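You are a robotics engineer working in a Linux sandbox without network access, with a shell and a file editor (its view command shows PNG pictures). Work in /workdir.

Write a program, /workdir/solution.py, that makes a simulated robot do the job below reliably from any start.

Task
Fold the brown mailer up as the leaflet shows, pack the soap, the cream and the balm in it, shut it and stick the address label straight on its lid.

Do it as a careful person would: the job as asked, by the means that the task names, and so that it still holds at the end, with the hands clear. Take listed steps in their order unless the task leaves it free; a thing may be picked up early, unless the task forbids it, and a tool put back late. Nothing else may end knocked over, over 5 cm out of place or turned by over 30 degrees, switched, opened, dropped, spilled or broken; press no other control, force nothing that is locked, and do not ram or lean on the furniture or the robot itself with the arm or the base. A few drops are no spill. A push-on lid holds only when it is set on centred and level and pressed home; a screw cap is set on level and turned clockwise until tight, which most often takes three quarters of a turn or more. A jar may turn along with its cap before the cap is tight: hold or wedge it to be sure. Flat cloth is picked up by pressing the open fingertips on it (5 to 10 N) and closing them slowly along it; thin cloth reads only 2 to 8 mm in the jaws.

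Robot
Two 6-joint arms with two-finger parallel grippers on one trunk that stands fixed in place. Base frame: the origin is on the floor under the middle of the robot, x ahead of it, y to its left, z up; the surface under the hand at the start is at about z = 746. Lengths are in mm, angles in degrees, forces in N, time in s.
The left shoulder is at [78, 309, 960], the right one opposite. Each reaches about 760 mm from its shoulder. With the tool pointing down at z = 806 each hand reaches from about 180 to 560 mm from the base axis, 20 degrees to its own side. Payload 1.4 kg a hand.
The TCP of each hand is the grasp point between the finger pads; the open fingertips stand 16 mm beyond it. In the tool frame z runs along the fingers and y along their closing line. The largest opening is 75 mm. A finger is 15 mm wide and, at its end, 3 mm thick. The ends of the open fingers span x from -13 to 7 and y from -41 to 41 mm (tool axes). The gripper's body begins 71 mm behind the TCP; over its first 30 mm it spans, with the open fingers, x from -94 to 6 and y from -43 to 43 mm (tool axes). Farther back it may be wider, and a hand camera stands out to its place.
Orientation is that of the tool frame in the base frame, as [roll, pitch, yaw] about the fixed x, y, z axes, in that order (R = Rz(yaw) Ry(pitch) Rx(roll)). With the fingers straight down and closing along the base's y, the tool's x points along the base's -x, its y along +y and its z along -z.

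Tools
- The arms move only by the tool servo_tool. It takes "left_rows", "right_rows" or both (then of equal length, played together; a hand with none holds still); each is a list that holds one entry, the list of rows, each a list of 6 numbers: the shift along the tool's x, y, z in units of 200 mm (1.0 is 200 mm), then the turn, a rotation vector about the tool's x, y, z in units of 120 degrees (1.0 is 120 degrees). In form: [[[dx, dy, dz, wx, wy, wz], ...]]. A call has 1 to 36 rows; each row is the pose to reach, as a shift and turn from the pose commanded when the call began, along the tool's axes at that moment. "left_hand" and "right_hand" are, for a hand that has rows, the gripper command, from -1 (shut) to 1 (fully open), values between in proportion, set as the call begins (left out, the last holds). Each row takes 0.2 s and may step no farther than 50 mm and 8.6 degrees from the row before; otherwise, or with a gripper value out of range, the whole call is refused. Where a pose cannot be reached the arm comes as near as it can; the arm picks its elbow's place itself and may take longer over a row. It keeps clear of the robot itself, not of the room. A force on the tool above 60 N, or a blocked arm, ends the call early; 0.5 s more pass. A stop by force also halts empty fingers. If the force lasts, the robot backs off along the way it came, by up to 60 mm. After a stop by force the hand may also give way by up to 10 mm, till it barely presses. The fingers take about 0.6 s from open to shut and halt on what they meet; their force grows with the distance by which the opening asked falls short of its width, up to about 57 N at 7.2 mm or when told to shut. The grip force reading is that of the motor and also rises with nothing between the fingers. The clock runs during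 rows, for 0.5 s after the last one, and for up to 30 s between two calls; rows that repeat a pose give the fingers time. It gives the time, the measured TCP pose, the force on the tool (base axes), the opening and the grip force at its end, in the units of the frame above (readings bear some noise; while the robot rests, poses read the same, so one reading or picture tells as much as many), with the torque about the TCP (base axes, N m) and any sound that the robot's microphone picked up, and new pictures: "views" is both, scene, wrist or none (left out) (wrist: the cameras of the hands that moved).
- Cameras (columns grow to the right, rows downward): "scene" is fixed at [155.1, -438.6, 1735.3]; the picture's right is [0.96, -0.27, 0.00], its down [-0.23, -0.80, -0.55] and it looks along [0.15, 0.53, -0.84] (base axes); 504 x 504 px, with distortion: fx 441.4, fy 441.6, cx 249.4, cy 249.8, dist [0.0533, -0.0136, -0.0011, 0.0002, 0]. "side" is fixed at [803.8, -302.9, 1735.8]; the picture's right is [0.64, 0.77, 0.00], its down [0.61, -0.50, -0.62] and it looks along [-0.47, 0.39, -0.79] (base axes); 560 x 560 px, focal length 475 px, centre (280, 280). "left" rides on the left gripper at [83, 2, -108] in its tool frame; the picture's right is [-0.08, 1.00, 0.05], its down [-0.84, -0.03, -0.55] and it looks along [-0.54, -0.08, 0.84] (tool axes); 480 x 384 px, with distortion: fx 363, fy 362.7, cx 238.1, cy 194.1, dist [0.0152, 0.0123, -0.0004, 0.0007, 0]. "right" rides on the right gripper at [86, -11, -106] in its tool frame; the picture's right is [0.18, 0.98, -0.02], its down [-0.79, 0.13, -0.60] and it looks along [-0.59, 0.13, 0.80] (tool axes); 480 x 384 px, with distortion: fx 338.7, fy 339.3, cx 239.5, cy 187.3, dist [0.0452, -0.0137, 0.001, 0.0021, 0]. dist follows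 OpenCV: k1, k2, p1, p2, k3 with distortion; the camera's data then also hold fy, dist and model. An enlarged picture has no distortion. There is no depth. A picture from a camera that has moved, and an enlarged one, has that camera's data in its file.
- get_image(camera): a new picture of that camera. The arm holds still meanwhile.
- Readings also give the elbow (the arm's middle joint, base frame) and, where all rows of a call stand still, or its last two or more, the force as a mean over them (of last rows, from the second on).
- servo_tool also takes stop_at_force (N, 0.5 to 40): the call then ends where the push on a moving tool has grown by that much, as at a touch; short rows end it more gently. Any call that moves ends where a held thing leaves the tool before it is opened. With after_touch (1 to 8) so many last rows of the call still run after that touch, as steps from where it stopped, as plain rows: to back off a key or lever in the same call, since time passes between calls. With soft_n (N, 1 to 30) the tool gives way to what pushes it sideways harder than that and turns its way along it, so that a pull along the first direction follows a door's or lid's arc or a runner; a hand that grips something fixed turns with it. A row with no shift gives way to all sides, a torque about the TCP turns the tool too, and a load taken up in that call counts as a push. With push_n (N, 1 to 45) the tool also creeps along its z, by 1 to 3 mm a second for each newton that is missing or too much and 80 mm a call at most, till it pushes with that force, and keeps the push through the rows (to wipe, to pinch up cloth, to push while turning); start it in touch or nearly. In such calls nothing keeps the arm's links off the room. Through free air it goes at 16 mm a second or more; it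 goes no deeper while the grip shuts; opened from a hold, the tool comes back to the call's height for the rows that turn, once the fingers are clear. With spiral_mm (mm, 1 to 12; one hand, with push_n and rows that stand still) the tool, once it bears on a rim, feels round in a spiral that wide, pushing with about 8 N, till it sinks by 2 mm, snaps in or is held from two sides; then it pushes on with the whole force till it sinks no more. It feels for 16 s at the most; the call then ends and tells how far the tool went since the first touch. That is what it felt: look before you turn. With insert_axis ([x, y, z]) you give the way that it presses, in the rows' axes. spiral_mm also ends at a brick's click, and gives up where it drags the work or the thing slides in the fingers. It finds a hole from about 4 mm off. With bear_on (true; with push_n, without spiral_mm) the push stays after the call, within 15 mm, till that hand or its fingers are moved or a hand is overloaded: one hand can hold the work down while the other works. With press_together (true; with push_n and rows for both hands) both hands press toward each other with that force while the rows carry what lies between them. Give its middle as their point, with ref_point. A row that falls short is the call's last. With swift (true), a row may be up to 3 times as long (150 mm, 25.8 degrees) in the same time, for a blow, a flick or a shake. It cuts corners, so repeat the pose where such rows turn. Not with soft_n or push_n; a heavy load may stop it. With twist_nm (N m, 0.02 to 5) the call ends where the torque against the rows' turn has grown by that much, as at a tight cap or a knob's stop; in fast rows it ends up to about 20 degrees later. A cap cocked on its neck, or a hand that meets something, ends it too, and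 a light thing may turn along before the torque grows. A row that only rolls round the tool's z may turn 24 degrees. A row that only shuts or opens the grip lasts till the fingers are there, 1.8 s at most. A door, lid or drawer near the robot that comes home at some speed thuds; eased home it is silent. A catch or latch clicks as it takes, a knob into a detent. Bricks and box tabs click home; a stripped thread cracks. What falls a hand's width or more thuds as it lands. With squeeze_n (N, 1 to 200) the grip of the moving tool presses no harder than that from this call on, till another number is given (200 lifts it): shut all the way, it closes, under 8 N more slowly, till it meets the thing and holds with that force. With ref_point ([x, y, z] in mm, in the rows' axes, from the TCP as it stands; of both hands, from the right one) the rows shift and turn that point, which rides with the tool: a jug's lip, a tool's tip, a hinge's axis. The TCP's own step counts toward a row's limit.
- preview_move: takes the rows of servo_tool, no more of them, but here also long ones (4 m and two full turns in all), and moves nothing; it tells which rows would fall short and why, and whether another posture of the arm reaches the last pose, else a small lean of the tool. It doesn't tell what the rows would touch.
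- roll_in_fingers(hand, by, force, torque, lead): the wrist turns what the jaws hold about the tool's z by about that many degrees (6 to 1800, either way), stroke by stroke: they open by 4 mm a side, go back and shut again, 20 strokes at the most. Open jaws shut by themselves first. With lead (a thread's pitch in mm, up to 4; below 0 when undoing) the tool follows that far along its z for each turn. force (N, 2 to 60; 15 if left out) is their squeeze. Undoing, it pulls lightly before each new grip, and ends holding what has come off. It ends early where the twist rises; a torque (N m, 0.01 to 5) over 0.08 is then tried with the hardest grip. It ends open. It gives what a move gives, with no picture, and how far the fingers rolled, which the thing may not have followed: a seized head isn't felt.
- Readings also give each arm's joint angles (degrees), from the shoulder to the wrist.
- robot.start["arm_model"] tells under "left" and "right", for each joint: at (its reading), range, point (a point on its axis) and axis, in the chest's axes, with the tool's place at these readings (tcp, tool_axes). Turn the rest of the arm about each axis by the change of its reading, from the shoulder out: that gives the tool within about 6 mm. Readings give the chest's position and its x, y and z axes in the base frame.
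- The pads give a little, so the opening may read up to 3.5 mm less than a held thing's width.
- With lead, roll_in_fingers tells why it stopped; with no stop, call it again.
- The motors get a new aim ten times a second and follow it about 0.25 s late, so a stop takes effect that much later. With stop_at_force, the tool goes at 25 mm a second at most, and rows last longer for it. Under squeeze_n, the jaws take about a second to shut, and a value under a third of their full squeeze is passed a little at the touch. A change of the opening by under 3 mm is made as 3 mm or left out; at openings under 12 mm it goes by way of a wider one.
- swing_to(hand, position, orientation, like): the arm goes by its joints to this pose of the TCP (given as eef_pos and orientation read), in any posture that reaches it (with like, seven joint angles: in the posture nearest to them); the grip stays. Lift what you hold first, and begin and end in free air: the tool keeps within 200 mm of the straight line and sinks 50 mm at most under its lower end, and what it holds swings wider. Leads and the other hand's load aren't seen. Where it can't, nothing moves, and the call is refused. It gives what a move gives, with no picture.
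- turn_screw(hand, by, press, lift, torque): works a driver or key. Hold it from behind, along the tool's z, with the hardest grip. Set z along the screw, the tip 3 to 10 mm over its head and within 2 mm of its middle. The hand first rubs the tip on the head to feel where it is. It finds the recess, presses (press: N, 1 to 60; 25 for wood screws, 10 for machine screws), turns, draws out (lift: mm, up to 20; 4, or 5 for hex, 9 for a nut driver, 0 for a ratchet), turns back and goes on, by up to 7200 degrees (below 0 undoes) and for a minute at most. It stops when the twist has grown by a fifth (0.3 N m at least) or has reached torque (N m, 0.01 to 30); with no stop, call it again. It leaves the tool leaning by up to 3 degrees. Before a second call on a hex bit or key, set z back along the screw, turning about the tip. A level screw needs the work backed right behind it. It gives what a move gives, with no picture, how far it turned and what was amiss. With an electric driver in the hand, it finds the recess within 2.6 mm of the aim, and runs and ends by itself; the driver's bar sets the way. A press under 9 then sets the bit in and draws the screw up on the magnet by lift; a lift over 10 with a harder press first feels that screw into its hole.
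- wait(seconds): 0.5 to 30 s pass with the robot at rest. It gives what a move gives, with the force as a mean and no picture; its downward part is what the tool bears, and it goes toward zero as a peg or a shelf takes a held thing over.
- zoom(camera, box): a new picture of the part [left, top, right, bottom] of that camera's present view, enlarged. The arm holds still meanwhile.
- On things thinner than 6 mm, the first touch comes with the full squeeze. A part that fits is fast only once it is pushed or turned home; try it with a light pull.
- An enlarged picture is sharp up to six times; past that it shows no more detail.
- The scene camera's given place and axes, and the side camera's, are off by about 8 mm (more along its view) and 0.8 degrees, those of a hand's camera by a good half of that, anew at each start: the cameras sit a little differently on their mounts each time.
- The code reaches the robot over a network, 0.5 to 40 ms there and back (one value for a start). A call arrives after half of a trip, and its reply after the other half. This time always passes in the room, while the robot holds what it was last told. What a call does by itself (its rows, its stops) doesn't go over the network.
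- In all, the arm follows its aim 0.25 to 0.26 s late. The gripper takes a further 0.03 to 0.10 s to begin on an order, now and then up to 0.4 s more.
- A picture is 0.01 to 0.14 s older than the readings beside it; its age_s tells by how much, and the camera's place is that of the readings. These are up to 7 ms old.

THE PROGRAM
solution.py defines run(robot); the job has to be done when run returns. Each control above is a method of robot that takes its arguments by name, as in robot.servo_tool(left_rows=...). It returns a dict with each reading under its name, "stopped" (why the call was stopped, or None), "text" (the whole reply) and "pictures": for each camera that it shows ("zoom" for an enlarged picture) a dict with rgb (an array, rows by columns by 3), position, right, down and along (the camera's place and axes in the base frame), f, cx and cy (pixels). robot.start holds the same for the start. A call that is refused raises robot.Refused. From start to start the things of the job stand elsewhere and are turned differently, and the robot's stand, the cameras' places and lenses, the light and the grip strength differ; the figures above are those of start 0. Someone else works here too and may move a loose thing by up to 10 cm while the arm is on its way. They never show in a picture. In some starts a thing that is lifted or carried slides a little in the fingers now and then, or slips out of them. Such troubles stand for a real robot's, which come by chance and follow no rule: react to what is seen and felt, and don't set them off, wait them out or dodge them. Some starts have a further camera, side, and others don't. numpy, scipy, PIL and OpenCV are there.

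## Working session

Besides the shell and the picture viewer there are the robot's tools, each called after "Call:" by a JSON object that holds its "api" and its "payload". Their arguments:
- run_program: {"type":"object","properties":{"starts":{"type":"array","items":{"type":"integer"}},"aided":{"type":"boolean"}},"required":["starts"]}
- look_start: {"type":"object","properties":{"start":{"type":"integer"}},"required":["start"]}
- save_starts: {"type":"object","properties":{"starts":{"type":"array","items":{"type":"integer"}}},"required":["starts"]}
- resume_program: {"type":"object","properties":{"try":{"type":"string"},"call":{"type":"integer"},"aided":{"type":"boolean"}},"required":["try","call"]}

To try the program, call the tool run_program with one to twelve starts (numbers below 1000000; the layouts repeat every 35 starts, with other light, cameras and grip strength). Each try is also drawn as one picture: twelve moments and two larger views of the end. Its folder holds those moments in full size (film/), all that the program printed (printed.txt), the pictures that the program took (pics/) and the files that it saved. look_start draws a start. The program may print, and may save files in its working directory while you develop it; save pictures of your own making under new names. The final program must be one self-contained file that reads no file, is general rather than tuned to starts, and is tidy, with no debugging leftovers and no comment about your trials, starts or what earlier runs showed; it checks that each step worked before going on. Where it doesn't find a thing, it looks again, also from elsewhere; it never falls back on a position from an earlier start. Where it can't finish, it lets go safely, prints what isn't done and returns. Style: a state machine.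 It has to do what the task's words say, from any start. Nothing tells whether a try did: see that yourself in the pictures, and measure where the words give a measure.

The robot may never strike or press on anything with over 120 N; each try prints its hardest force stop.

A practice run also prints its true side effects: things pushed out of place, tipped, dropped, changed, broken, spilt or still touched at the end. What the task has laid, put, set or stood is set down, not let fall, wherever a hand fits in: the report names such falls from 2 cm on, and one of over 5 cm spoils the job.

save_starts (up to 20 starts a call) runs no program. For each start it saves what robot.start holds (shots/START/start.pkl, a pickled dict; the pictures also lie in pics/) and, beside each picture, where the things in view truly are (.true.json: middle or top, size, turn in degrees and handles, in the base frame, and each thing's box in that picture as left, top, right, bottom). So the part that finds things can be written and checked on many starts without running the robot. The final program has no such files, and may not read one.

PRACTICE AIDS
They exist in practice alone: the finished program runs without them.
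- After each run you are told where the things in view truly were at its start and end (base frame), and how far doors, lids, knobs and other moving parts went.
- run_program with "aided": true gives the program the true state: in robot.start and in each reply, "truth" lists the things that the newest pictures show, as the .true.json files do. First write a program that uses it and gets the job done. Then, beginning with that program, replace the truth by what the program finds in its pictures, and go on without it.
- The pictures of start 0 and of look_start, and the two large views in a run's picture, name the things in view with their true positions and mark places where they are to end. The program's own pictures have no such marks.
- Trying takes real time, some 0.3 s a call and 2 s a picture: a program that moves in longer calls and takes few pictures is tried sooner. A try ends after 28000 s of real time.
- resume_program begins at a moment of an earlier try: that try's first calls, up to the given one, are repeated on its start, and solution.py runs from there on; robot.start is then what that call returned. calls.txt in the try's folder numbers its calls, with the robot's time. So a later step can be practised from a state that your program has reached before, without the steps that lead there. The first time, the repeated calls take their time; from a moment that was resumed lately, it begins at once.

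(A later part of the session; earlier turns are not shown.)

```bash
cd /workdir && python3 - <<'EOF'
import sys; sys.path.insert(0,'/workdir/tools')
from ed import *
sub('n_job','''        if way < 25:
''','''        if way < 25 or self.place[0, 3] > 377:
''')
EOF
cat src/k_lid.py; tools/nn 082_start190 'CHECKPOINT lid' 22 230
```

```text
from j_pack import *  # DEV


# ---------------------------------------------------------------- the lid

SPRING = 0.64
# Angles of tuck and lid on the way into the box.
CURL = ((52, 7), (64, 12), (77, 15), (90, 17), (100, 21), (101, 28), (103, 35), (106, 42), (111, 48), (115, 53), (115, 58), (115, 63))


class Closer(Packer):

    def on_wing(self, hand, lean, angle):
        s = SIGN[hand]
        rim = self.rim(hand + " wing", (LID_AT + 66, s * (WING_AT + 26)), 0, self.shape({hand + " wing": angle}))
        return fork(rim, s, THICK, 90, -s * lean)

    def take_wing(self, hand, lean, angle):
        pose = self.on_wing(hand, lean, angle)
        self.go(hand, backed(pose, 50), 32, [pose])
        self.rig.grip(hand, 0)
        st(self, "wing gripped", hand)  # TRACE
        if not 1 < self.arms[hand].opening < 5:
            raise Failure("the wing is not in the fingers")

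    def turn_wing(self, hand):
        """Grip the wing and turn it, so that its crease gives and the lid's does not."""
        wing = hand + " wing"
        now = self.angles[wing]
        lean, end = self.choose(
            hand, [(abs(b - 45) / 100 + (150 - e) / 50, (b, e)) for b in range(35, 61, 5) for e in range(90, 151, 5)],
            [(lambda b, e, k=k: self.on_wing(hand, b, now + k * (e - now)), self.angles, 30 if k < 1 else THICK)
             for k in (0, 0.6, 1)], skip=[wing])
        rest = SPRING * (end - 11)
        self.take_wing(hand, lean, now)
        self.rig.line(hand, [self.on_wing(hand, lean, a) for a in np.linspace(now, end, 22)])
        st(self, "wing turned", hand)  # TRACE
        self.rig.call("wait", seconds=3)
        self.rig.line(hand, [self.on_wing(hand, lean, a) for a in np.linspace(end, rest, 10)])
        self.rig.grip(hand, 26, 2)
        self.rig.line(hand, [backed(self.arms[hand].goal, 50)])
        st(self, "wing free", hand)  # TRACE
        self.angles[wing] = rest - 6

    def pinch_wing(self, hand, end=155):
        """One finger pushes the wing on round and pinches it toward the other, which backs the lid."""
        s, opening, inward = SIGN[hand], 38, 30
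        crease = self.rim("lid", (LID_AT + 58, s * WING_AT), s * 90)

        def at(lean, out, opening=opening):
            return fork(crease, s, opening, 90, s * lean, out, -2 * (opening > 30))

        lean, = self.choose(hand, [(abs(b - 28) / 60, (b,)) for b in range(12, 37, 4)],
                            [(lambda b, k=k: at(b, k), self.angles, opening) for k in (45, -inward)], skip=[hand + " wing"])
        self.go(hand, at(lean, 50), opening, [at(lean, 18)])
        steps = (0, -15, -inward)
        self.guide(hand, [at(lean, k) for k in steps], [2.2 * crease[:3, :3] @ unit(vec(0, -opening, k)) for k in steps])
        narrow = inward * math.tan(math.radians(180 - end)) + THICK
        self.shove(hand, [at(lean, -inward, narrow)] * 3, [-3 * crease[:3, 1]] * 3, 40, narrow)
        st(self, "wing pinched", hand)  # TRACE
        self.rig.call("wait", seconds=4)
        self.shove(hand, [at(lean, -inward), at(lean, 30)], [np.zeros(3)] * 2, 70, opening)
        st(self, "wing free", hand)  # TRACE
        self.angles[hand + " wing"] = 88

    def break_tuck(self, hand):
        """Grip the tuck and turn it square, so that its crease gives and the lid's does not."""
        s = SIGN[hand]

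        def at(lean, v, angle):
            rim = self.rim("tuck", (TUCK_AT + 30, s * v), 0, self.shape({"tuck": angle, "lid": min(0, 22 - 0.4 * angle)}))
            return fork(rim, s, THICK, 90, -s * lean)

        now = self.angles["tuck"]
        *pick, end = self.choose(
            hand, [(abs(b - 50) / 200 + (100 - e) / 40, (b, v, e))
                   for b in range(20, 76, 5) for v in (15, 35, 55) for e in range(70, 101, 5)],
            [(lambda b, v, e, k=k: at(b, v, now + k * (e - now)), self.angles, 26 if k < 1 else THICK) for k in (0, 0.6, 1)],
            skip=["tuck"])
        rest = SPRING * (end - 11)
        self.go(hand, backed(at(*pick, now), 60), 30, [at(*pick, now)])
        self.rig.grip(hand, 0)
        st(self, "tuck gripped", hand)  # TRACE
        if not 1 < self.arms[hand].opening < 5:
            raise Failure("the tuck is not in the fingers")
        self.rig.line(hand, [at(*pick, a) for a in np.linspace(now, end, 14)], 50)
        st(self, "tuck turned", hand)  # TRACE
        self.rig.call("wait", seconds=3)
        self.rig.line(hand, [at(*pick, a) for a in np.linspace(end, rest, 7)], 50)
        self.rig.grip(hand, 26, 2)
        self.rig.line(hand, [backed(at(*pick, rest), 60)])
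        st(self, "tuck free", hand)  # TRACE
        self.angles["tuck"] = rest

    def shut_lid(self, hand):
        """Two fingertips take the corner between lid and tuck, which curls the tuck in, and swing it into the box.

        The tuck is bent no more than it must be: its spring against the front wall keeps the lid down.
        """
        s, mate, arm, opening = SIGN[hand], other(hand), self.arms[hand], 47
        ahead = self.place[:3, 0]

        def corner(lid):
            return self.rim("lid", (TUCK_AT, 0), 0, self.shape({"lid": lid}))

        def at(lean, tuck, lid, off=0.0):
            tilt = min(92 + lid, 112)
            along = min(47, (opening * math.sin(math.radians(tilt)) - 2) / math.sin(math.radians(tuck)))
            tip = polar(along, tuck) + polar(MID + off, tuck - 90) + (0, MID) + polar(opening, -tilt)
            tip += polar(6.2 * math.sin(math.radians(lean)), 90 - tilt)
            return fork(corner(lid), s, opening, tilt, -s * lean, *tip)

        def on_lid(lid, tilt):
            inward = 32 + 6.2 * math.sin(math.radians(lean)) * -math.sin(math.radians(tilt))
            return fork(corner(lid), s, opening, tilt, -s * lean, -inward, 6.2 * math.sin(math.radians(lean)) * math.cos(math.radians(tilt)))

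        def swing(pose, tuck, lid, on_tuck):
            shape = self.shape({"tuck": tuck, "lid": lid})
            on_face = (min(90 + 7 * lid, 220) - on_tuck * (47 + 108 * math.cos(math.radians(tuck)))) / 80
            push = on_tuck * self.panel("tuck", shape)[:3, 2] + on_face * self.panel("lid", shape)[:3, 2] + extra
            path = through(arm.goal, [shifted(pose, shallow * corner(lid)[:3, 1])], 40)
            pushes = np.linspace(arm.push, push, len(path) + 1)[1:]
            self.rig.play({hand: path, mate: [backstop]}, None,
                          {hand: pushes, mate: [-0.7 * max(p @ ahead, 0) * ahead for p in pushes]})
            self.angles.update(tuck=max(bent, SPRING * (tuck - 11)), lid=max(ajar, SPRING * (lid - 11)))
            self.place = shifted(origin, ((self.arms[mate].tip - apply(backstop, TIP)) @ ahead) * ahead)
            st(self, f"swing {tuck:.0f} {lid:.0f} {extra} {gap(origin, self.place)[0]:.1f}", hand)  # TRACE
            return np.clip(extra + 0.08 * (apply(path[-1], TIP) - arm.tip), -3, 3)

        bent, ajar = self.angles["tuck"], self.angles["lid"]
        tucked = ajar > 66 and bent > 70
        start = (110, 66) if tucked else (bent, ajar, 14)
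        lean, = self.choose(hand, [(b / 150, (b,)) for b in range(0, 51, 5)],
                            [(lambda b, k=k: at(b, *k), self.shape({"tuck": k[0], "lid": k[1]}), opening)
                             for k in (start, (110, 66))], False, ["tuck", "lid", "front"])
        self.go(hand, shifted(on_lid(ajar, 140), 15 * EZ) if tucked else at(lean, *start), opening)
        clear, backstop = self.plan(mate, [self.behind("back", (106, -s * v), {}, off) for v, off in ((30, 12), (0, 0))])
        self.go(mate, clear, 0, [backstop], 40)
        origin, extra, shallow = self.place, np.zeros(3), 0.0
        for tuck, lid in () if tucked else CURL:
            tuck, lid = max(tuck, bent + 4), max(lid, ajar + min(lid, 12))
            extra = swing(at(lean, tuck, lid), tuck, lid, min(0.05 * tuck - 1, 4.2))
            if tuck in (100, 106):
                seen = self.glance(hand, {"tuck": tuck, "lid": lid})
                if seen and seen.angles["tuck"] < 75:
                    raise Failure("the tuck has not curled")
                if seen:
                    miss = arm.tip - apply(at(lean, seen.angles["tuck"], seen.angles["lid"]), TIP)
                    shallow += 0.7 * np.clip(miss @ corner(lid)[:3, 1] - shallow, -8, 8)
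                    note("shallow", shallow)  # TRACE
        for lid, tilt, on_tuck in ((67, 116, 3), (71, 126, 1), (76, 140, 0), (83, 158, 0)):
            if lid > ajar:
                extra = swing(on_lid(lid, tilt), 100, lid, on_tuck)
        for lid, tilt, force in ((91, 172, 6), (93, 172, 12)):
            self.shove(hand, [on_lid(lid, tilt)] * 2, [-force * EZ] * 2, 40)
            st(self, "pressed", hand); note(self.rig.heard, tr("lid", "tuck flap"))  # TRACE
        self.angles.update({"lid": 90, "tuck": 90, "left wing": 90, "right wing": 90})
        self.rig.line(mate, [clear])
        self.rig.call("wait", seconds=15)
        self.lift_off(hand, 70)
        st(self, "off", hand); note(tr("lid", "tuck flap"))  # TRACE
438 == lid box[403, 41, 758] yaw0 lid=1
441 swing 52 9 [0. 0. 0.] -0.3 r at [21.3 -0.8 195.2] err [-1. -0.8 -3.2] F [2.8 0.2 1.] w 46.8 back=91 box[371, 41, 758] yaw0 lid=4 tuck flap=47
442 swing 64 14 [0.1 0.1 0.3] -0.3 r at [9. -0.9 181.1] err [1.5 -0.9 -2.5] F [0. -1.1 0.7] w 46.8 box[342, 41, 758] yaw-1 tuck flap=44
443 swing 77 15 [-0. 0.1 0.5] -0.3 r at [10.3 2.4 178.] err [2.4 2.4 5.7] F [0.3 -0.5 6.2] w 46.8 box[341, 45, 758] yaw-1
444 swing 90 17 [-0.2 -0.1 0.] -0.9 r at [14.1 8.4 177.6] err [6.2 8.4 17.3] F [0.4 -0.4 11.3] w 46.8 box[343, 51, 758] yaw0
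445 swing 100 21 [-0.7 -0.7 -1.4] -0.9 r at [11.8 8.3 177.4] err [7.6 8.3 28.7] F [-1. -1.7 10.3] w 46.8 
448 look [3.1 9.6 -0.5] 21%/3 UNSOUND lid 21(99) tuck 100(99) WRONG tuck 100/44 WRONG lid 21/5 OFF [61.9 0.1 -0.1] 1s
448 glance False lid=5 tuck flap=44
449 swing 101 28 [-1.3 -1.4 -3.] -0.6 r at [-1.1 20.7 177.9] err [4.7 20.7 36.8] F [-0.4 -0.7 13.9] w 46.6 lid=12
450 swing 103 35 [-1.7 -3. -3.] -1.5 r at [5.9 23.1 181.4] err [18.3 23.1 49.7] F [-0.3 0. 14.9] w 46.3 lid=8
451 swing 106 42 [-3. -3. -3.] -2.2 r at [-35.6 -28.5 87.6] err [-16.7 -28.5 -33.2] F [1. -0.5 -0.4] w 46.8 box[280, 41, 734] yaw-10 tilt46 lid=12
454 look [-6.5 -6.3 0.2] 8%/3 UNSOUND lid 38(99) tuck 107(99) WRONG lid 38/14 OFF [140. -2.9 0.5] 1s
454 glance False Rlid wing=94 back=89 box[254, 38, 712] yaw0 tilt40 lid=14
455 swing 111 48 [-1.7 -0.7 -0.3] -3.1 r at [-28.5 -15.8 87.6] err [-7.2 -15.8 -22.2] F [2.4 1.4 -1.] w 46.8 
456 swing 115 53 [-1.1 0.6 1.4] -5.2 r at [-18.3 -3.3 94.3] err [2.6 -3.3 -6.3] F [0.8 0.5 1.9] w 46.8 
457 swing 115 58 [-1.3 0.8 1.9] -5.0 r at [-22.3 0.5 94.] err [3.8 0.5 0.4] F [-0.4 -1.9 0.9] w 46.8 
458 swing 115 63 [-1.6 0.8 1.9] -5.0 r at [-24.1 1.4 87.3] err [4. 1.4 1.1] F [2. -1.5 0.3] w 46.8 
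459 swing 100 67 [-1.9 0.7 1.8] -2.2 r at [-36.9 2. 81.3] err [-0.4 2. -1.9] F [0.3 0.3 0.6] w 46.8 
460 swing 100 71 [-1.9 0.5 2.] -1.0 r at [-49.2 2.4 72.8] err [-11.2 2.4 -7.7] F [-1. -1.2 -1.8] w 46.8 
461 swing 100 76 [-1. 0.3 2.6] -1.8 r at [-48.4 2. 73.] err [-8.9 2. -4.6] F [-1.6 -0.9 -0.4] w 46.8 
462 swing 100 83 [-0.3 0.2 2.9] -1.7 r at [-46.5 1.8 71.9] err [-3.4 1.8 -1.] F [-0.7 -0.5 0.2] w 46.8 
463 pressed r at [-61.5 -21. 36.] err [-17.7 -21. -28.8] F [0.2 -1.1 1.1] w 46.8 
```

```bash
cd /workdir && python3 tools/calls.py 082_start190 439 443 right | cut -c1-200; python3 tools/calls.py 082_start190 439 443 left | cut -c1-200; for r in runs/082_start1{84,85,88,92,93,94} runs/081*; do echo $r; grep -A16 -m1 "CHECKPOINT lid" $r/notes.txt | grep "CHECK\|swing [5679]" | sed 's/^\[[0-9]* [0-9]*s\] //; s/TRUE//; s/  */ /g' | cut -c1-170; done; python3 tools/show.py 082_start190 -c 3 -s 400 -n 435 448
```

```text
439 servo r at [ 52   1 217] goal [ 53   0 220] w 46.8 g 0 F [-4 -1 -2] -87/40/-91   
440 servo r at [ 53   1 217] goal [ 53   0 220] w 46.8 g 0 F [-1 -1  0] -87/40/-91   
441 servo r at [ 21  -1 195] goal [ 22   0 198] w 46.8 g 0 F [3 0 1] -87/40/-91 back=91 box[371, 41, 758] yaw0 tilt0 lid=4 tuck flap=47  
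442 servo r at [  9  -1 181] goal [  7   0 184] w 46.8 g 0 F [ 0 -1  1] -87/40/-91 box[342, 41, 758] yaw-1 tilt0 tuck flap=44  
443 servo r at [ 10   2 178] goal [  8   0 172] w 46.8 g 0 F [0 0 6] -88/41/-91 box[341, 45, 758] yaw-1 tilt0  
439 servo l at [-153  388  204] goal [-153  387  203] w 0.0 g 45 F [ 0 -2  0] -161/7/-142   
440 servo l at [64  0 49] goal [64  0 51] w 0.0 g 45 F [5 0 0] 69/55/144   
441 servo l at [64  0 49] goal [64  0 51] w 0.0 g 46 F [0 0 1] 69/55/144 back=91 box[371, 41, 758] yaw0 tilt0 lid=4 tuck flap=47  
442 servo l at [64  0 49] goal [64  0 51] w 0.0 g 46 F [ 2  0 -1] 69/55/144 box[342, 41, 758] yaw-1 tilt0 tuck flap=44  
443 servo l at [64  0 49] goal [64  0 51] w 0.0 g 45 F [1 0 0] 69/55/144 box[341, 45, 758] yaw-1 tilt0  
runs/082_start184
== CHECKPOINT lid box[378, 23, 741] yaw0 tilt0 lid=1
swing 52 9 [0. 0. 0.] 0.2 r at [ 22.3 -1. 198.3] err [-1.5 -1. -0.1] F [2.7 1.5 2.5] w 47.00 box[377, 22, 741] yaw0 tilt0 lid=8 tuck flap=54
swing 64 14 [0.1 0.1 0. ] 0.2 r at [ 9.5 -1. 184.4] err [ 0.1 -1. 0.7] F [3.6 1.4 3.3] w 47.00 lid=12 tuck flap=66
swing 77 15 [ 0.1 0.2 -0. ] -1.2 r at [ 10. -1.3 175. ] err [-1.2 -1.3 2.6] F [1.3 1. 6.8] w 47.00 tuck flap=76
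swing 90 17 [ 0.2 0.3 -0.3] -0.8 r at [ 8.5 -0.7 164.5] err [-0.1 -0.7 4.1] F [-2.8 -2.1 5.8] w 47.30 lid=14 tuck flap=86
runs/082_start185
== CHECKPOINT lid box[375, 32, 751] yaw-1 tilt0 lid=1
swing 52 8 [0. 0. 0.] 2.2 r at [ 26. -0.6 197.3] err [ 0.5 -0.6 -2.3] F [4.3 2.3 3. ] w 46.60 box[374, 32, 751] yaw-1 tilt0 lid=7 tuck flap=56
swing 64 13 [-0. 0. 0.2] 2.2 r at [ 13.6 -0.6 184.7] err [ 0.9 -0.6 -0.5] F [2.2 1.9 3.2] w 46.60 back=91 lid=10 tuck flap=67
swing 77 15 [-0.1 0.1 0.2] 1.8 r at [ 10.1 -1. 171.7] err [-0.8 -1. -0.9] F [1.4 0.1 3.4] w 46.60 tuck flap=81
swing 90 17 [-0. 0.2 0.3] 0.5 r at [ 9.1 -1.2 160.3] err [-1.9 -1.2 -0.2] F [-3.4 -2.6 2.5] w 46.60 lid=13 tuck flap=94
runs/082_start188
== CHECKPOINT lid box[388, 51, 757] yaw0 tilt0 lid=1
swing 52 9 [0. 0. 0.] -0.3 r at [ 24.3 -0.2 199.6] err [-1. -0.2 -0.7] F [3.7 2.4 3. ] w 46.80 lid=7 tuck flap=54
swing 64 14 [0.1 0. 0.1] -0.3 r at [ 10.3 -0.3 185.2] err [ 0.1 -0.3 -0.5] F [2.4 0.6 1.4] w 46.80 lid=11 tuck flap=65
swing 77 15 [0.1 0. 0.1] -0.3 r at [ 8.7 -0.3 174.7] err [-0.2 -0.3 1.3] F [1.9 1.1 5.4] w 46.80 tuck flap=76
swing 90 17 [ 0.1 0.1 -0. ] -0.7 r at [ 10.6 1.5 172.9] err [ 1.9 1.5 11.5] F [-3.4 -2.9 6.8] w 46.80 box[389, 53, 757] yaw-1 tilt0 tuck flap=78
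runs/082_start192
== CHECKPOINT lid box[394, 31, 758] yaw0 tilt0 lid=1
swing 52 9 [0. 0. 0.] -1.5 r at [ 26.8 -0.6 197.1] err [ 0.2 -0.6 -2.2] F [-1.1 -0.8 -0.4] w 47.40 box[393, 31, 758] yaw0 tilt0 lid=7 tuck flap=54
swing 64 14 [-0. 0.1 0.2] -1.5 r at [ 11.6 -0.6 183.3] err [ 1.3 -0.6 -1.5] F [4.3 3.1 3. ] w 47.40 lid=12 tuck flap=65
swing 77 15 [-0.1 0.1 0.3] -1.8 r at [ 9.5 -0.8 173.4] err [ 0.1 -0.8 0.8] F [-2.1 -0.1 2. ] w 47.40 tuck flap=75
swing 90 17 [-0.1 0.2 0.2] -1.9 r at [ 8.3 -1. 164.5] err [-0.3 -1. 4. ] F [1.3 0.6 4.5] w 47.70 lid=14 tuck flap=85
runs/082_start193
== CHECKPOINT lid box[385, 15, 750] yaw0 tilt0 lid=1
swing 54 7 [0. 0. 0.] -0.1 r at [ 27.9 -1.9 198.2] err [ 0.6 -1.9 -0.8] F [3.9 1.8 2.1] w 47.20 box[384, 15, 750] yaw0 tilt0 lid=8 tuck flap=54
swing 64 12 [-0. 0.2 0.1] -0.1 r at [ 13.5 -1.7 185.2] err [ 0.6 -1.7 -0.9] F [ 1.1 -0.7 2.4] w 47.20 lid=12 tuck flap=65
swing 77 15 [-0.1 0.3 0.1] -0.1 r at [ 9.2 -1.7 172.6] err [ 0.7 -1.7 0.6] F [1.5 0. 3.2] w 47.20 lid=14 tuck flap=79
swing 90 17 [-0.1 0.4 0.1] -1.4 r at [ 6.3 -1.8 159.6] err [-2.9 -1.8 -0.4] F [ 1. -1.2 4.2] w 47.20 lid=18 tuck flap=91
runs/082_start194
== CHECKPOINT lid lid=2
swing 52 9 [0. 0. 0.] 1.1 r at [ 19.5 -1.4 197.2] err [-1.2 -1.4 -1.9] F [-3.7 -4.4 -1.4] w 46.60 lid=8 tuck flap=55
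swing 64 14 [0.1 0.1 0.1] 1.1 r at [ 7.2 -1.6 183.9] err [-0. -1.6 -0.4] F [2.6 1.6 2.1] w 46.60 lid=12 tuck flap=65
swing 77 15 [0.1 0.2 0.2] 0.1 r at [ 7.9 -1.8 172.1] err [-0.1 -1.8 -0.4] F [1.4 0.2 3.9] w 46.90 tuck flap=79
swing 90 17 [0.1 0.4 0.2] 0.0 r at [ 5.7 -1.7 160.6] err [-0.9 -1.7 0.1] F [1.1 0. 4. ] w 46.90 lid=15 tuck flap=90
runs/081_start176
== CHECKPOINT lid 
swing 52 8 [0. 0. 0.] -0.5 r at [ 26.1 0.2 201.2] err [1.4 0.2 0.3] F [2.7 0.4 1.6] w 47.00 Lback ear=90 Linner=98 Llid wing=90 Louter=90 Ltop=81 Rback ear=90 Rlid wing=9
swing 64 13 [-0.1 0.1 -0.5] -0.5 r at [ 12.3 -0.1 186.2] err [ 2.8 -0.1 -0.1] F [ 1.2 -0.5 2.2] w 47.00 lid=14 tuck flap=64
swing 77 15 [-0.4 -0.1 -0.6] -0.5 r at [ 7.7 -2. 172.9] err [-0.2 -2. -0.8] F [-3. -0.2 3.6] w 47.00 lid=16 tuck flap=79
swing 90 17 [-0.3 0.2 -0.8] -0.7 r at [ 5.1 -2.6 158.2] err [-2.5 -2.6 -3.5] F [-4.7 -1.6 3.7] w 47.20 lid=18 tuck flap=95
/workdir/runs/082_start190 6
```

View /workdir/view/a.png

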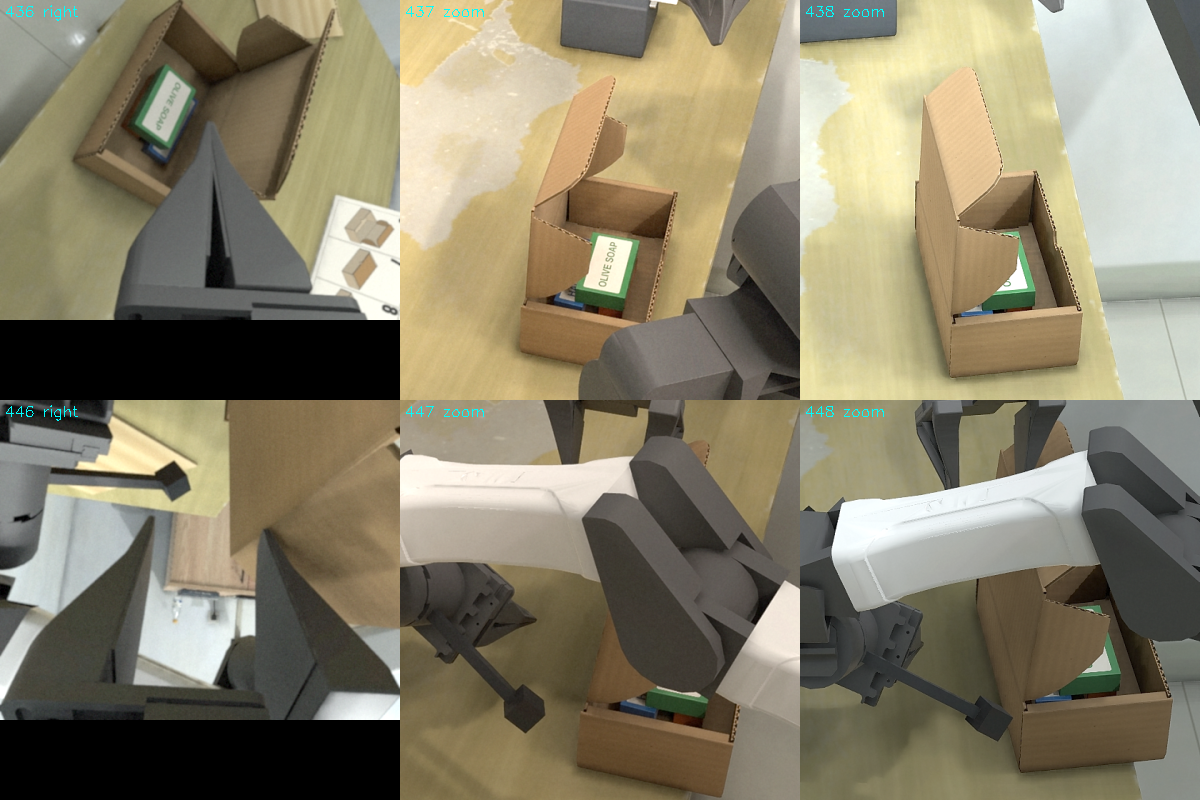

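```bash
cd /workdir; tools/nn 082_start188 'CHECKPOINT lid' 34 200; tools/nn 082_start192 'CHECKPOINT lid' 40 150 | cut -c1-150
```

```text
456 == lid box[388, 51, 757] yaw0 lid=1
459 swing 52 9 [0. 0. 0.] -0.3 r at [24.3 -0.2 199.6] err [-1. -0.2 -0.7] F [3.7 2.4 3.] w 46.8 lid=7 tuck flap=54
460 swing 64 14 [0.1 0. 0.1] -0.3 r at [10.3 -0.3 185.2] err [0.1 -0.3 -0.5] F [2.4 0.6 1.4] w 46.8 lid=11 tuck flap=65
461 swing 77 15 [0.1 0. 0.1] -0.3 r at [8.7 -0.3 174.7] err [-0.2 -0.3 1.3] F [1.9 1.1 5.4] w 46.8 tuck flap=76
462 swing 90 17 [0.1 0.1 -0.] -0.7 r at [10.6 1.5 172.9] err [1.9 1.5 11.5] F [-3.4 -2.9 6.8] w 46.8 box[389, 53, 757] yaw-1 tuck flap=78
463 swing 100 21 [-0.1 -0.1 -0.9] -0.5 r at [9. 1.4 171.4] err [4. 1.4 21.5] F [-0.4 -2.5 12.7] w 46.8 
466 look [1.7 1.8 -0.1] 72%/3 lid 14(18) tuck 79(10) WRONG Linner 87/100 1s
466 glance False lid=12 tuck flap=79
466 shallow -0.74
467 swing 101 28 [-0.4 -0.2 -2.6] -0.5 r at [-0.4 1.3 165.3] err [3.7 1.3 23.7] F [-1.2 -4.6 15.6] w 46.8 lid=17 tuck flap=81
468 swing 103 35 [-0.7 -0.3 -3.] 2.9 r at [-9.7 6. 157.9] err [5.8 6. 25.5] F [-2.6 -1.8 12.8] w 46.8 box[394, 59, 757] yaw-1 lid=23
469 swing 106 42 [-1.2 -0.7 -3.] 5.7 r at [-22.4 8.3 147.7] err [-1.4 8.3 26.1] F [-5.7 -1.8 13.3] w 46.8 box[396, 62, 757] yaw-1 lid=32
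472 look [2.8 11.7 -0.8] 63%/3 UNSOUND lid 34(14) tuck 81(4) WRONG Linner 87/100 2s
472 glance True lid=32 tuck flap=80
473 swing 111 48 [-1. -1.4 -3.] 16.2 r at [-60.8 3.6 102.2] err [-29.6 3.6 -8.5] F [-5.1 1.5 6.1] w 46.3 box[407, 61, 757] yaw0 lid=66 tuck flap=47
474 swing 115 53 [1.3 -1.7 -2.3] 9.7 r at [-38.5 -25.7 65.5] err [-23.4 -25.7 -36.1] F [-6.7 -2.4 1.4] w 47.0 box[402, 45, 757] yaw9 lid=84 tuck flap=58
475 swing 115 58 [3. 0.3 0.6] 7.3 r at [-33.4 -21.2 71.7] err [-11.3 -21.2 -22.8] F [-2.5 3.5 -0.4] w 47.2 box[398, 49, 757] yaw10 front=91 lid=81 tuck flap=77
476 swing 115 63 [3. 2. 2.4] 8.9 r at [-35.3 0.3 81.8] err [-7.1 0.3 -5.6] F [-7.1 -1.3 1.8] w 47.2 box[399, 66, 757] yaw5 lid=77 tuck flap=85
477 swing 100 67 [3. 2. 2.8] 9.5 r at [-36.2 7.7 87.2] err [-3.5 7.7 2.8] F [-5.4 -0.7 1.8] w 47.0 box[400, 71, 757] yaw2 lid=75
478 swing 100 71 [3. 1.4 2.6] 8.1 r at [-39. 9.9 87.4] err [-5. 9.9 5.7] F [-3.8 1.9 -0.4] w 47.0 box[399, 71, 757] yaw1 tuck flap=79
479 swing 100 76 [3. 0.6 2.2] 6.8 r at [-40.7 8.8 84.9] err [-3.2 8.8 5.9] F [-4.5 -0.4 1.5] w 47.0 box[397, 70, 757] yaw2 tuck flap=70
480 swing 100 83 [3. -0.1 1.7] 5.9 r at [-40.8 5.3 79.1] err [-0.1 5.3 4.8] F [-3.8 -1.8 0.5] w 46.9 box[396, 68, 757] yaw2 lid=77 tuck flap=62
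481 pressed r at [-46.4 0.8 66.4] err [-3.1 0.8 0.1] F [-2. -0.6 5.7] w 46.8 box[395, 63, 757] yaw2 lid=87 tuck flap=44
481 lid=87 tuck flap=44
482 pressed r at [-46.5 -0.4 63.5] err [-3.2 -0.4 0.7] F [-2.5 -1.4 13.5] w 46.8 tuck flap=37
482 lid=87 tuck flap=37
486 off r at [-44.2 1.4 135.3] err [-0.9 1.4 2.5] F [3.4 3.7 0.8] w 46.8 lid=54 tuck flap=40
486 lid=54 tuck flap=40
491 look [1.5 12.7 2.7] 78%/3 lid 54(53) tuck 40(81) 2s
494 swing 52 61 [0. 0. 0.] -0.4 r at [-70.5 -1.9 105.3] err [-3.4 -1.9 -6.6] F [0.4 0.3 2.3] w 47.5 lid=63 tuck flap=52
495 swing 64 66 [0.3 0.2 0.5] 0.5 r at [-67. -2.4 90.8] err [-1.1 -2.4 -2.6] F [-1. -0.5 1.8] w 47.5 box[396, 63, 757] yaw2 lid=67 tuck flap=61
496 swing 77 66 [0.4 0.4 0.7] 2.2 r at [-63.1 -1.7 86.8] err [-6. -1.7 -2.3] F [-4.1 -3.2 0.6] w 47.5 box[397, 63, 757] yaw2 tuck flap=67
497 swing 90 66 [0.8 0.5 0.9] 8.5 r at [-61.7 -0.5 85.8] err [-8.9 -0.5 0.6] F [-8.7 -0.9 3.7] w 47.3 box[404, 64, 757] yaw1 lid=69
498 swing 100 66 [1.5 0.6 0.9] 16.2 r at [-59.2 0.4 85.] err [-11.6 0.4 2.8] F [-11.2 -7.4 5.4] w 47.2 box[406, 66, 763] yaw1 tilt6 lid=76
442 == lid box[394, 31, 758] yaw0 lid=1
445 swing 52 9 [0. 0. 0.] -1.5 r at [26.8 -0.6 197.1] err [0.2 -0.6 -2.2] F [-1.1 -0.8 -0.4] w 47.4 box[393, 31, 758] yaw0 lid=7 tuck flap=54
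446 swing 64 14 [-0. 0.1 0.2] -1.5 r at [11.6 -0.6 183.3] err [1.3 -0.6 -1.5] F [4.3 3.1 3.] w 47.4 lid=12 tuck flap=65
447 swing 77 15 [-0.1 0.1 0.3] -1.8 r at [9.5 -0.8 173.4] err [0.1 -0.8 0.8] F [-2.1 -0.1 2.] w 47.4 tuck flap=75
448 swing 90 17 [-0.1 0.2 0.2] -1.9 r at [8.3 -1. 164.5] err [-0.3 -1. 4.] F [1.3 0.6 4.5] w 47.7 lid=14 tuck flap=85
449 swing 100 21 [-0.1 0.2 -0.1] -2.8 r at [7.5 -0.8 156.4] err [1.4 -0.8 7.4] F [0.5 -0.9 6.8] w 47.7 lid=16 tuck flap=92
452 look [1.9 0.1 0.] 67%/3 UNSOUND lid 18(38) tuck 91(11) 1s
452 glance False lid=16 tuck flap=92
452 shallow -1.29
453 swing 101 28 [-0.2 0.3 -0.7] -1.3 r at [-4. -0.8 143.7] err [1.2 -0.8 3.4] F [0.1 0.7 6.1] w 47.7 lid=24 tuck flap=99
454 swing 103 35 [-0.3 0.4 -1.] -3.1 r at [-10.2 -2.1 133.3] err [-0.4 -2.1 2.2] F [-1.2 -0.7 4.5] w 47.7 lid=32 tuck flap=101
455 swing 106 42 [-0.3 0.5 -1.1] -3.1 r at [-18.1 -2.3 121.8] err [-0.4 -2.3 1.4] F [-1. -0.1 4.9] w 48.0 lid=40
458 look [1.9 -0.7 0.] 63%/3 lid 42(27) tuck 118(5) WRONG tuck 118/102 1s
458 glance True lid=40 tuck flap=102
459 swing 111 48 [-0.3 0.7 -1.2] -3.4 r at [-22.9 -2.2 106.9] err [-3. -2.2 -2.6] F [-2.3 -1. 3.8] w 47.4 lid=50 tuck flap=105
460 swing 115 53 [-0. 0.9 -1.] -2.8 r at [-27.4 -2. 92.] err [-5.8 -2. -8.4] F [-2.5 0.3 1.7] w 46.8 box[394, 31, 758] yaw0 lid=60
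461 swing 115 58 [0.5 1.1 -0.4] -3.2 r at [-28.6 -2.1 87.4] err [-5. -2.1 -6.1] F [-2.4 0.9 2.] w 46.8 lid=64
462 swing 115 63 [0.9 1.2 0.1] -2.9 r at [-29.8 -2. 79.5] err [-3.4 -2. -6.8] F [-2.9 -0.5 2.8] w 46.8 lid=69
463 swing 100 67 [1.1 1.4 0.7] -2.7 r at [-31.5 -1.8 79.6] err [0.2 -1.8 -3.8] F [-1.2 0. 1.7] w 46.8 
464 swing 100 71 [1.1 1.5 1.] -2.6 r at [-33.9 2.8 81.] err [0.9 2.8 0.3] F [0.3 2.6 -1.] w 46.8 
465 swing 100 76 [1. 1.3 0.9] -1.7 r at [-36.1 3.7 82.3] err [3. 3.7 4.3] F [-2.1 -2.6 1.2] w 46.8 tuck flap=103
466 swing 100 83 [0.8 1. 0.6] -2.1 r at [-36.9 6.1 77.5] err [3.8 6.1 4.] F [-1.7 -3.3 2.] w 46.8 lid=76 tuck flap=101
467 pressed r at [-44.6 -1. 60.6] err [-1.3 -1. -4.9] F [-1.6 0.2 3.8] w 46.8 box[389, 26, 758] yaw0 lid=91 tuck flap=88
467 lid=91 tuck flap=88
468 pressed r at [-45.3 -2.6 57.5] err [-2.1 -2.6 -4.5] F [0. -1.1 10.3] w 46.8 
468 lid=91 tuck flap=88
472 off r at [-43.1 -0.6 129.3] err [0.1 -0.6 -2.6] F [-0.5 -0.2 -0.4] w 46.8 
472 lid=91 tuck flap=88
477 look [-3.1 -4.9 -0.5] 81%/3 lid 91(47) tuck 84(31) 2s
477 == peel 
479 found address label [409.3 -457.2] err [-1.6 2.4 -2. -0.2] [0. 0.]
479 label plan (-1, 10) 55 55 45 3.23
479 slide left 120/8/180 0.00
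480 slide right -120/16/-90 0.08
483 slide [0.6 0.1 0.] l at [55.5 73.9 49.5] err [-7. -0.6 -1.1] F [6. -1.8 -1.8] w 0.0 box[388, 26, 758] yaw5
483 slide [-0.8 -0.1 0.] r at [-56.1 -73.3 55.2] err [6.5 1.2 3.5] F [-0.9 0.8 1.6] w 0.0 
484 slide [0.8 0.2 0.] l at [48.8 81.4 50.5] err [-3. -0.9 -0.2] F [6.3 -2.7 0.2] w 0.0 box[388, 26, 758] yaw10
484 slide [-1.1 -0.3 0.] r at [-48.3 -80.9 55.3] err [3.6 1.3 3.6] F [-1.6 -0.7 0.4] w 0.0 
485 slide [0.7 0.3 0.] l at [41. 88.1 51.8] err [0.9 -0.5 1.2] F [6.5 -2.1 1.1] w 0.0 box[389, 26, 758] yaw15
485 slide [-0.8 -0.2 0.] r at [-39.4 -87. 54.5] err [0.7 1.5 2.8] F [-4.8 -2.5 2.8] w 0.0 
```

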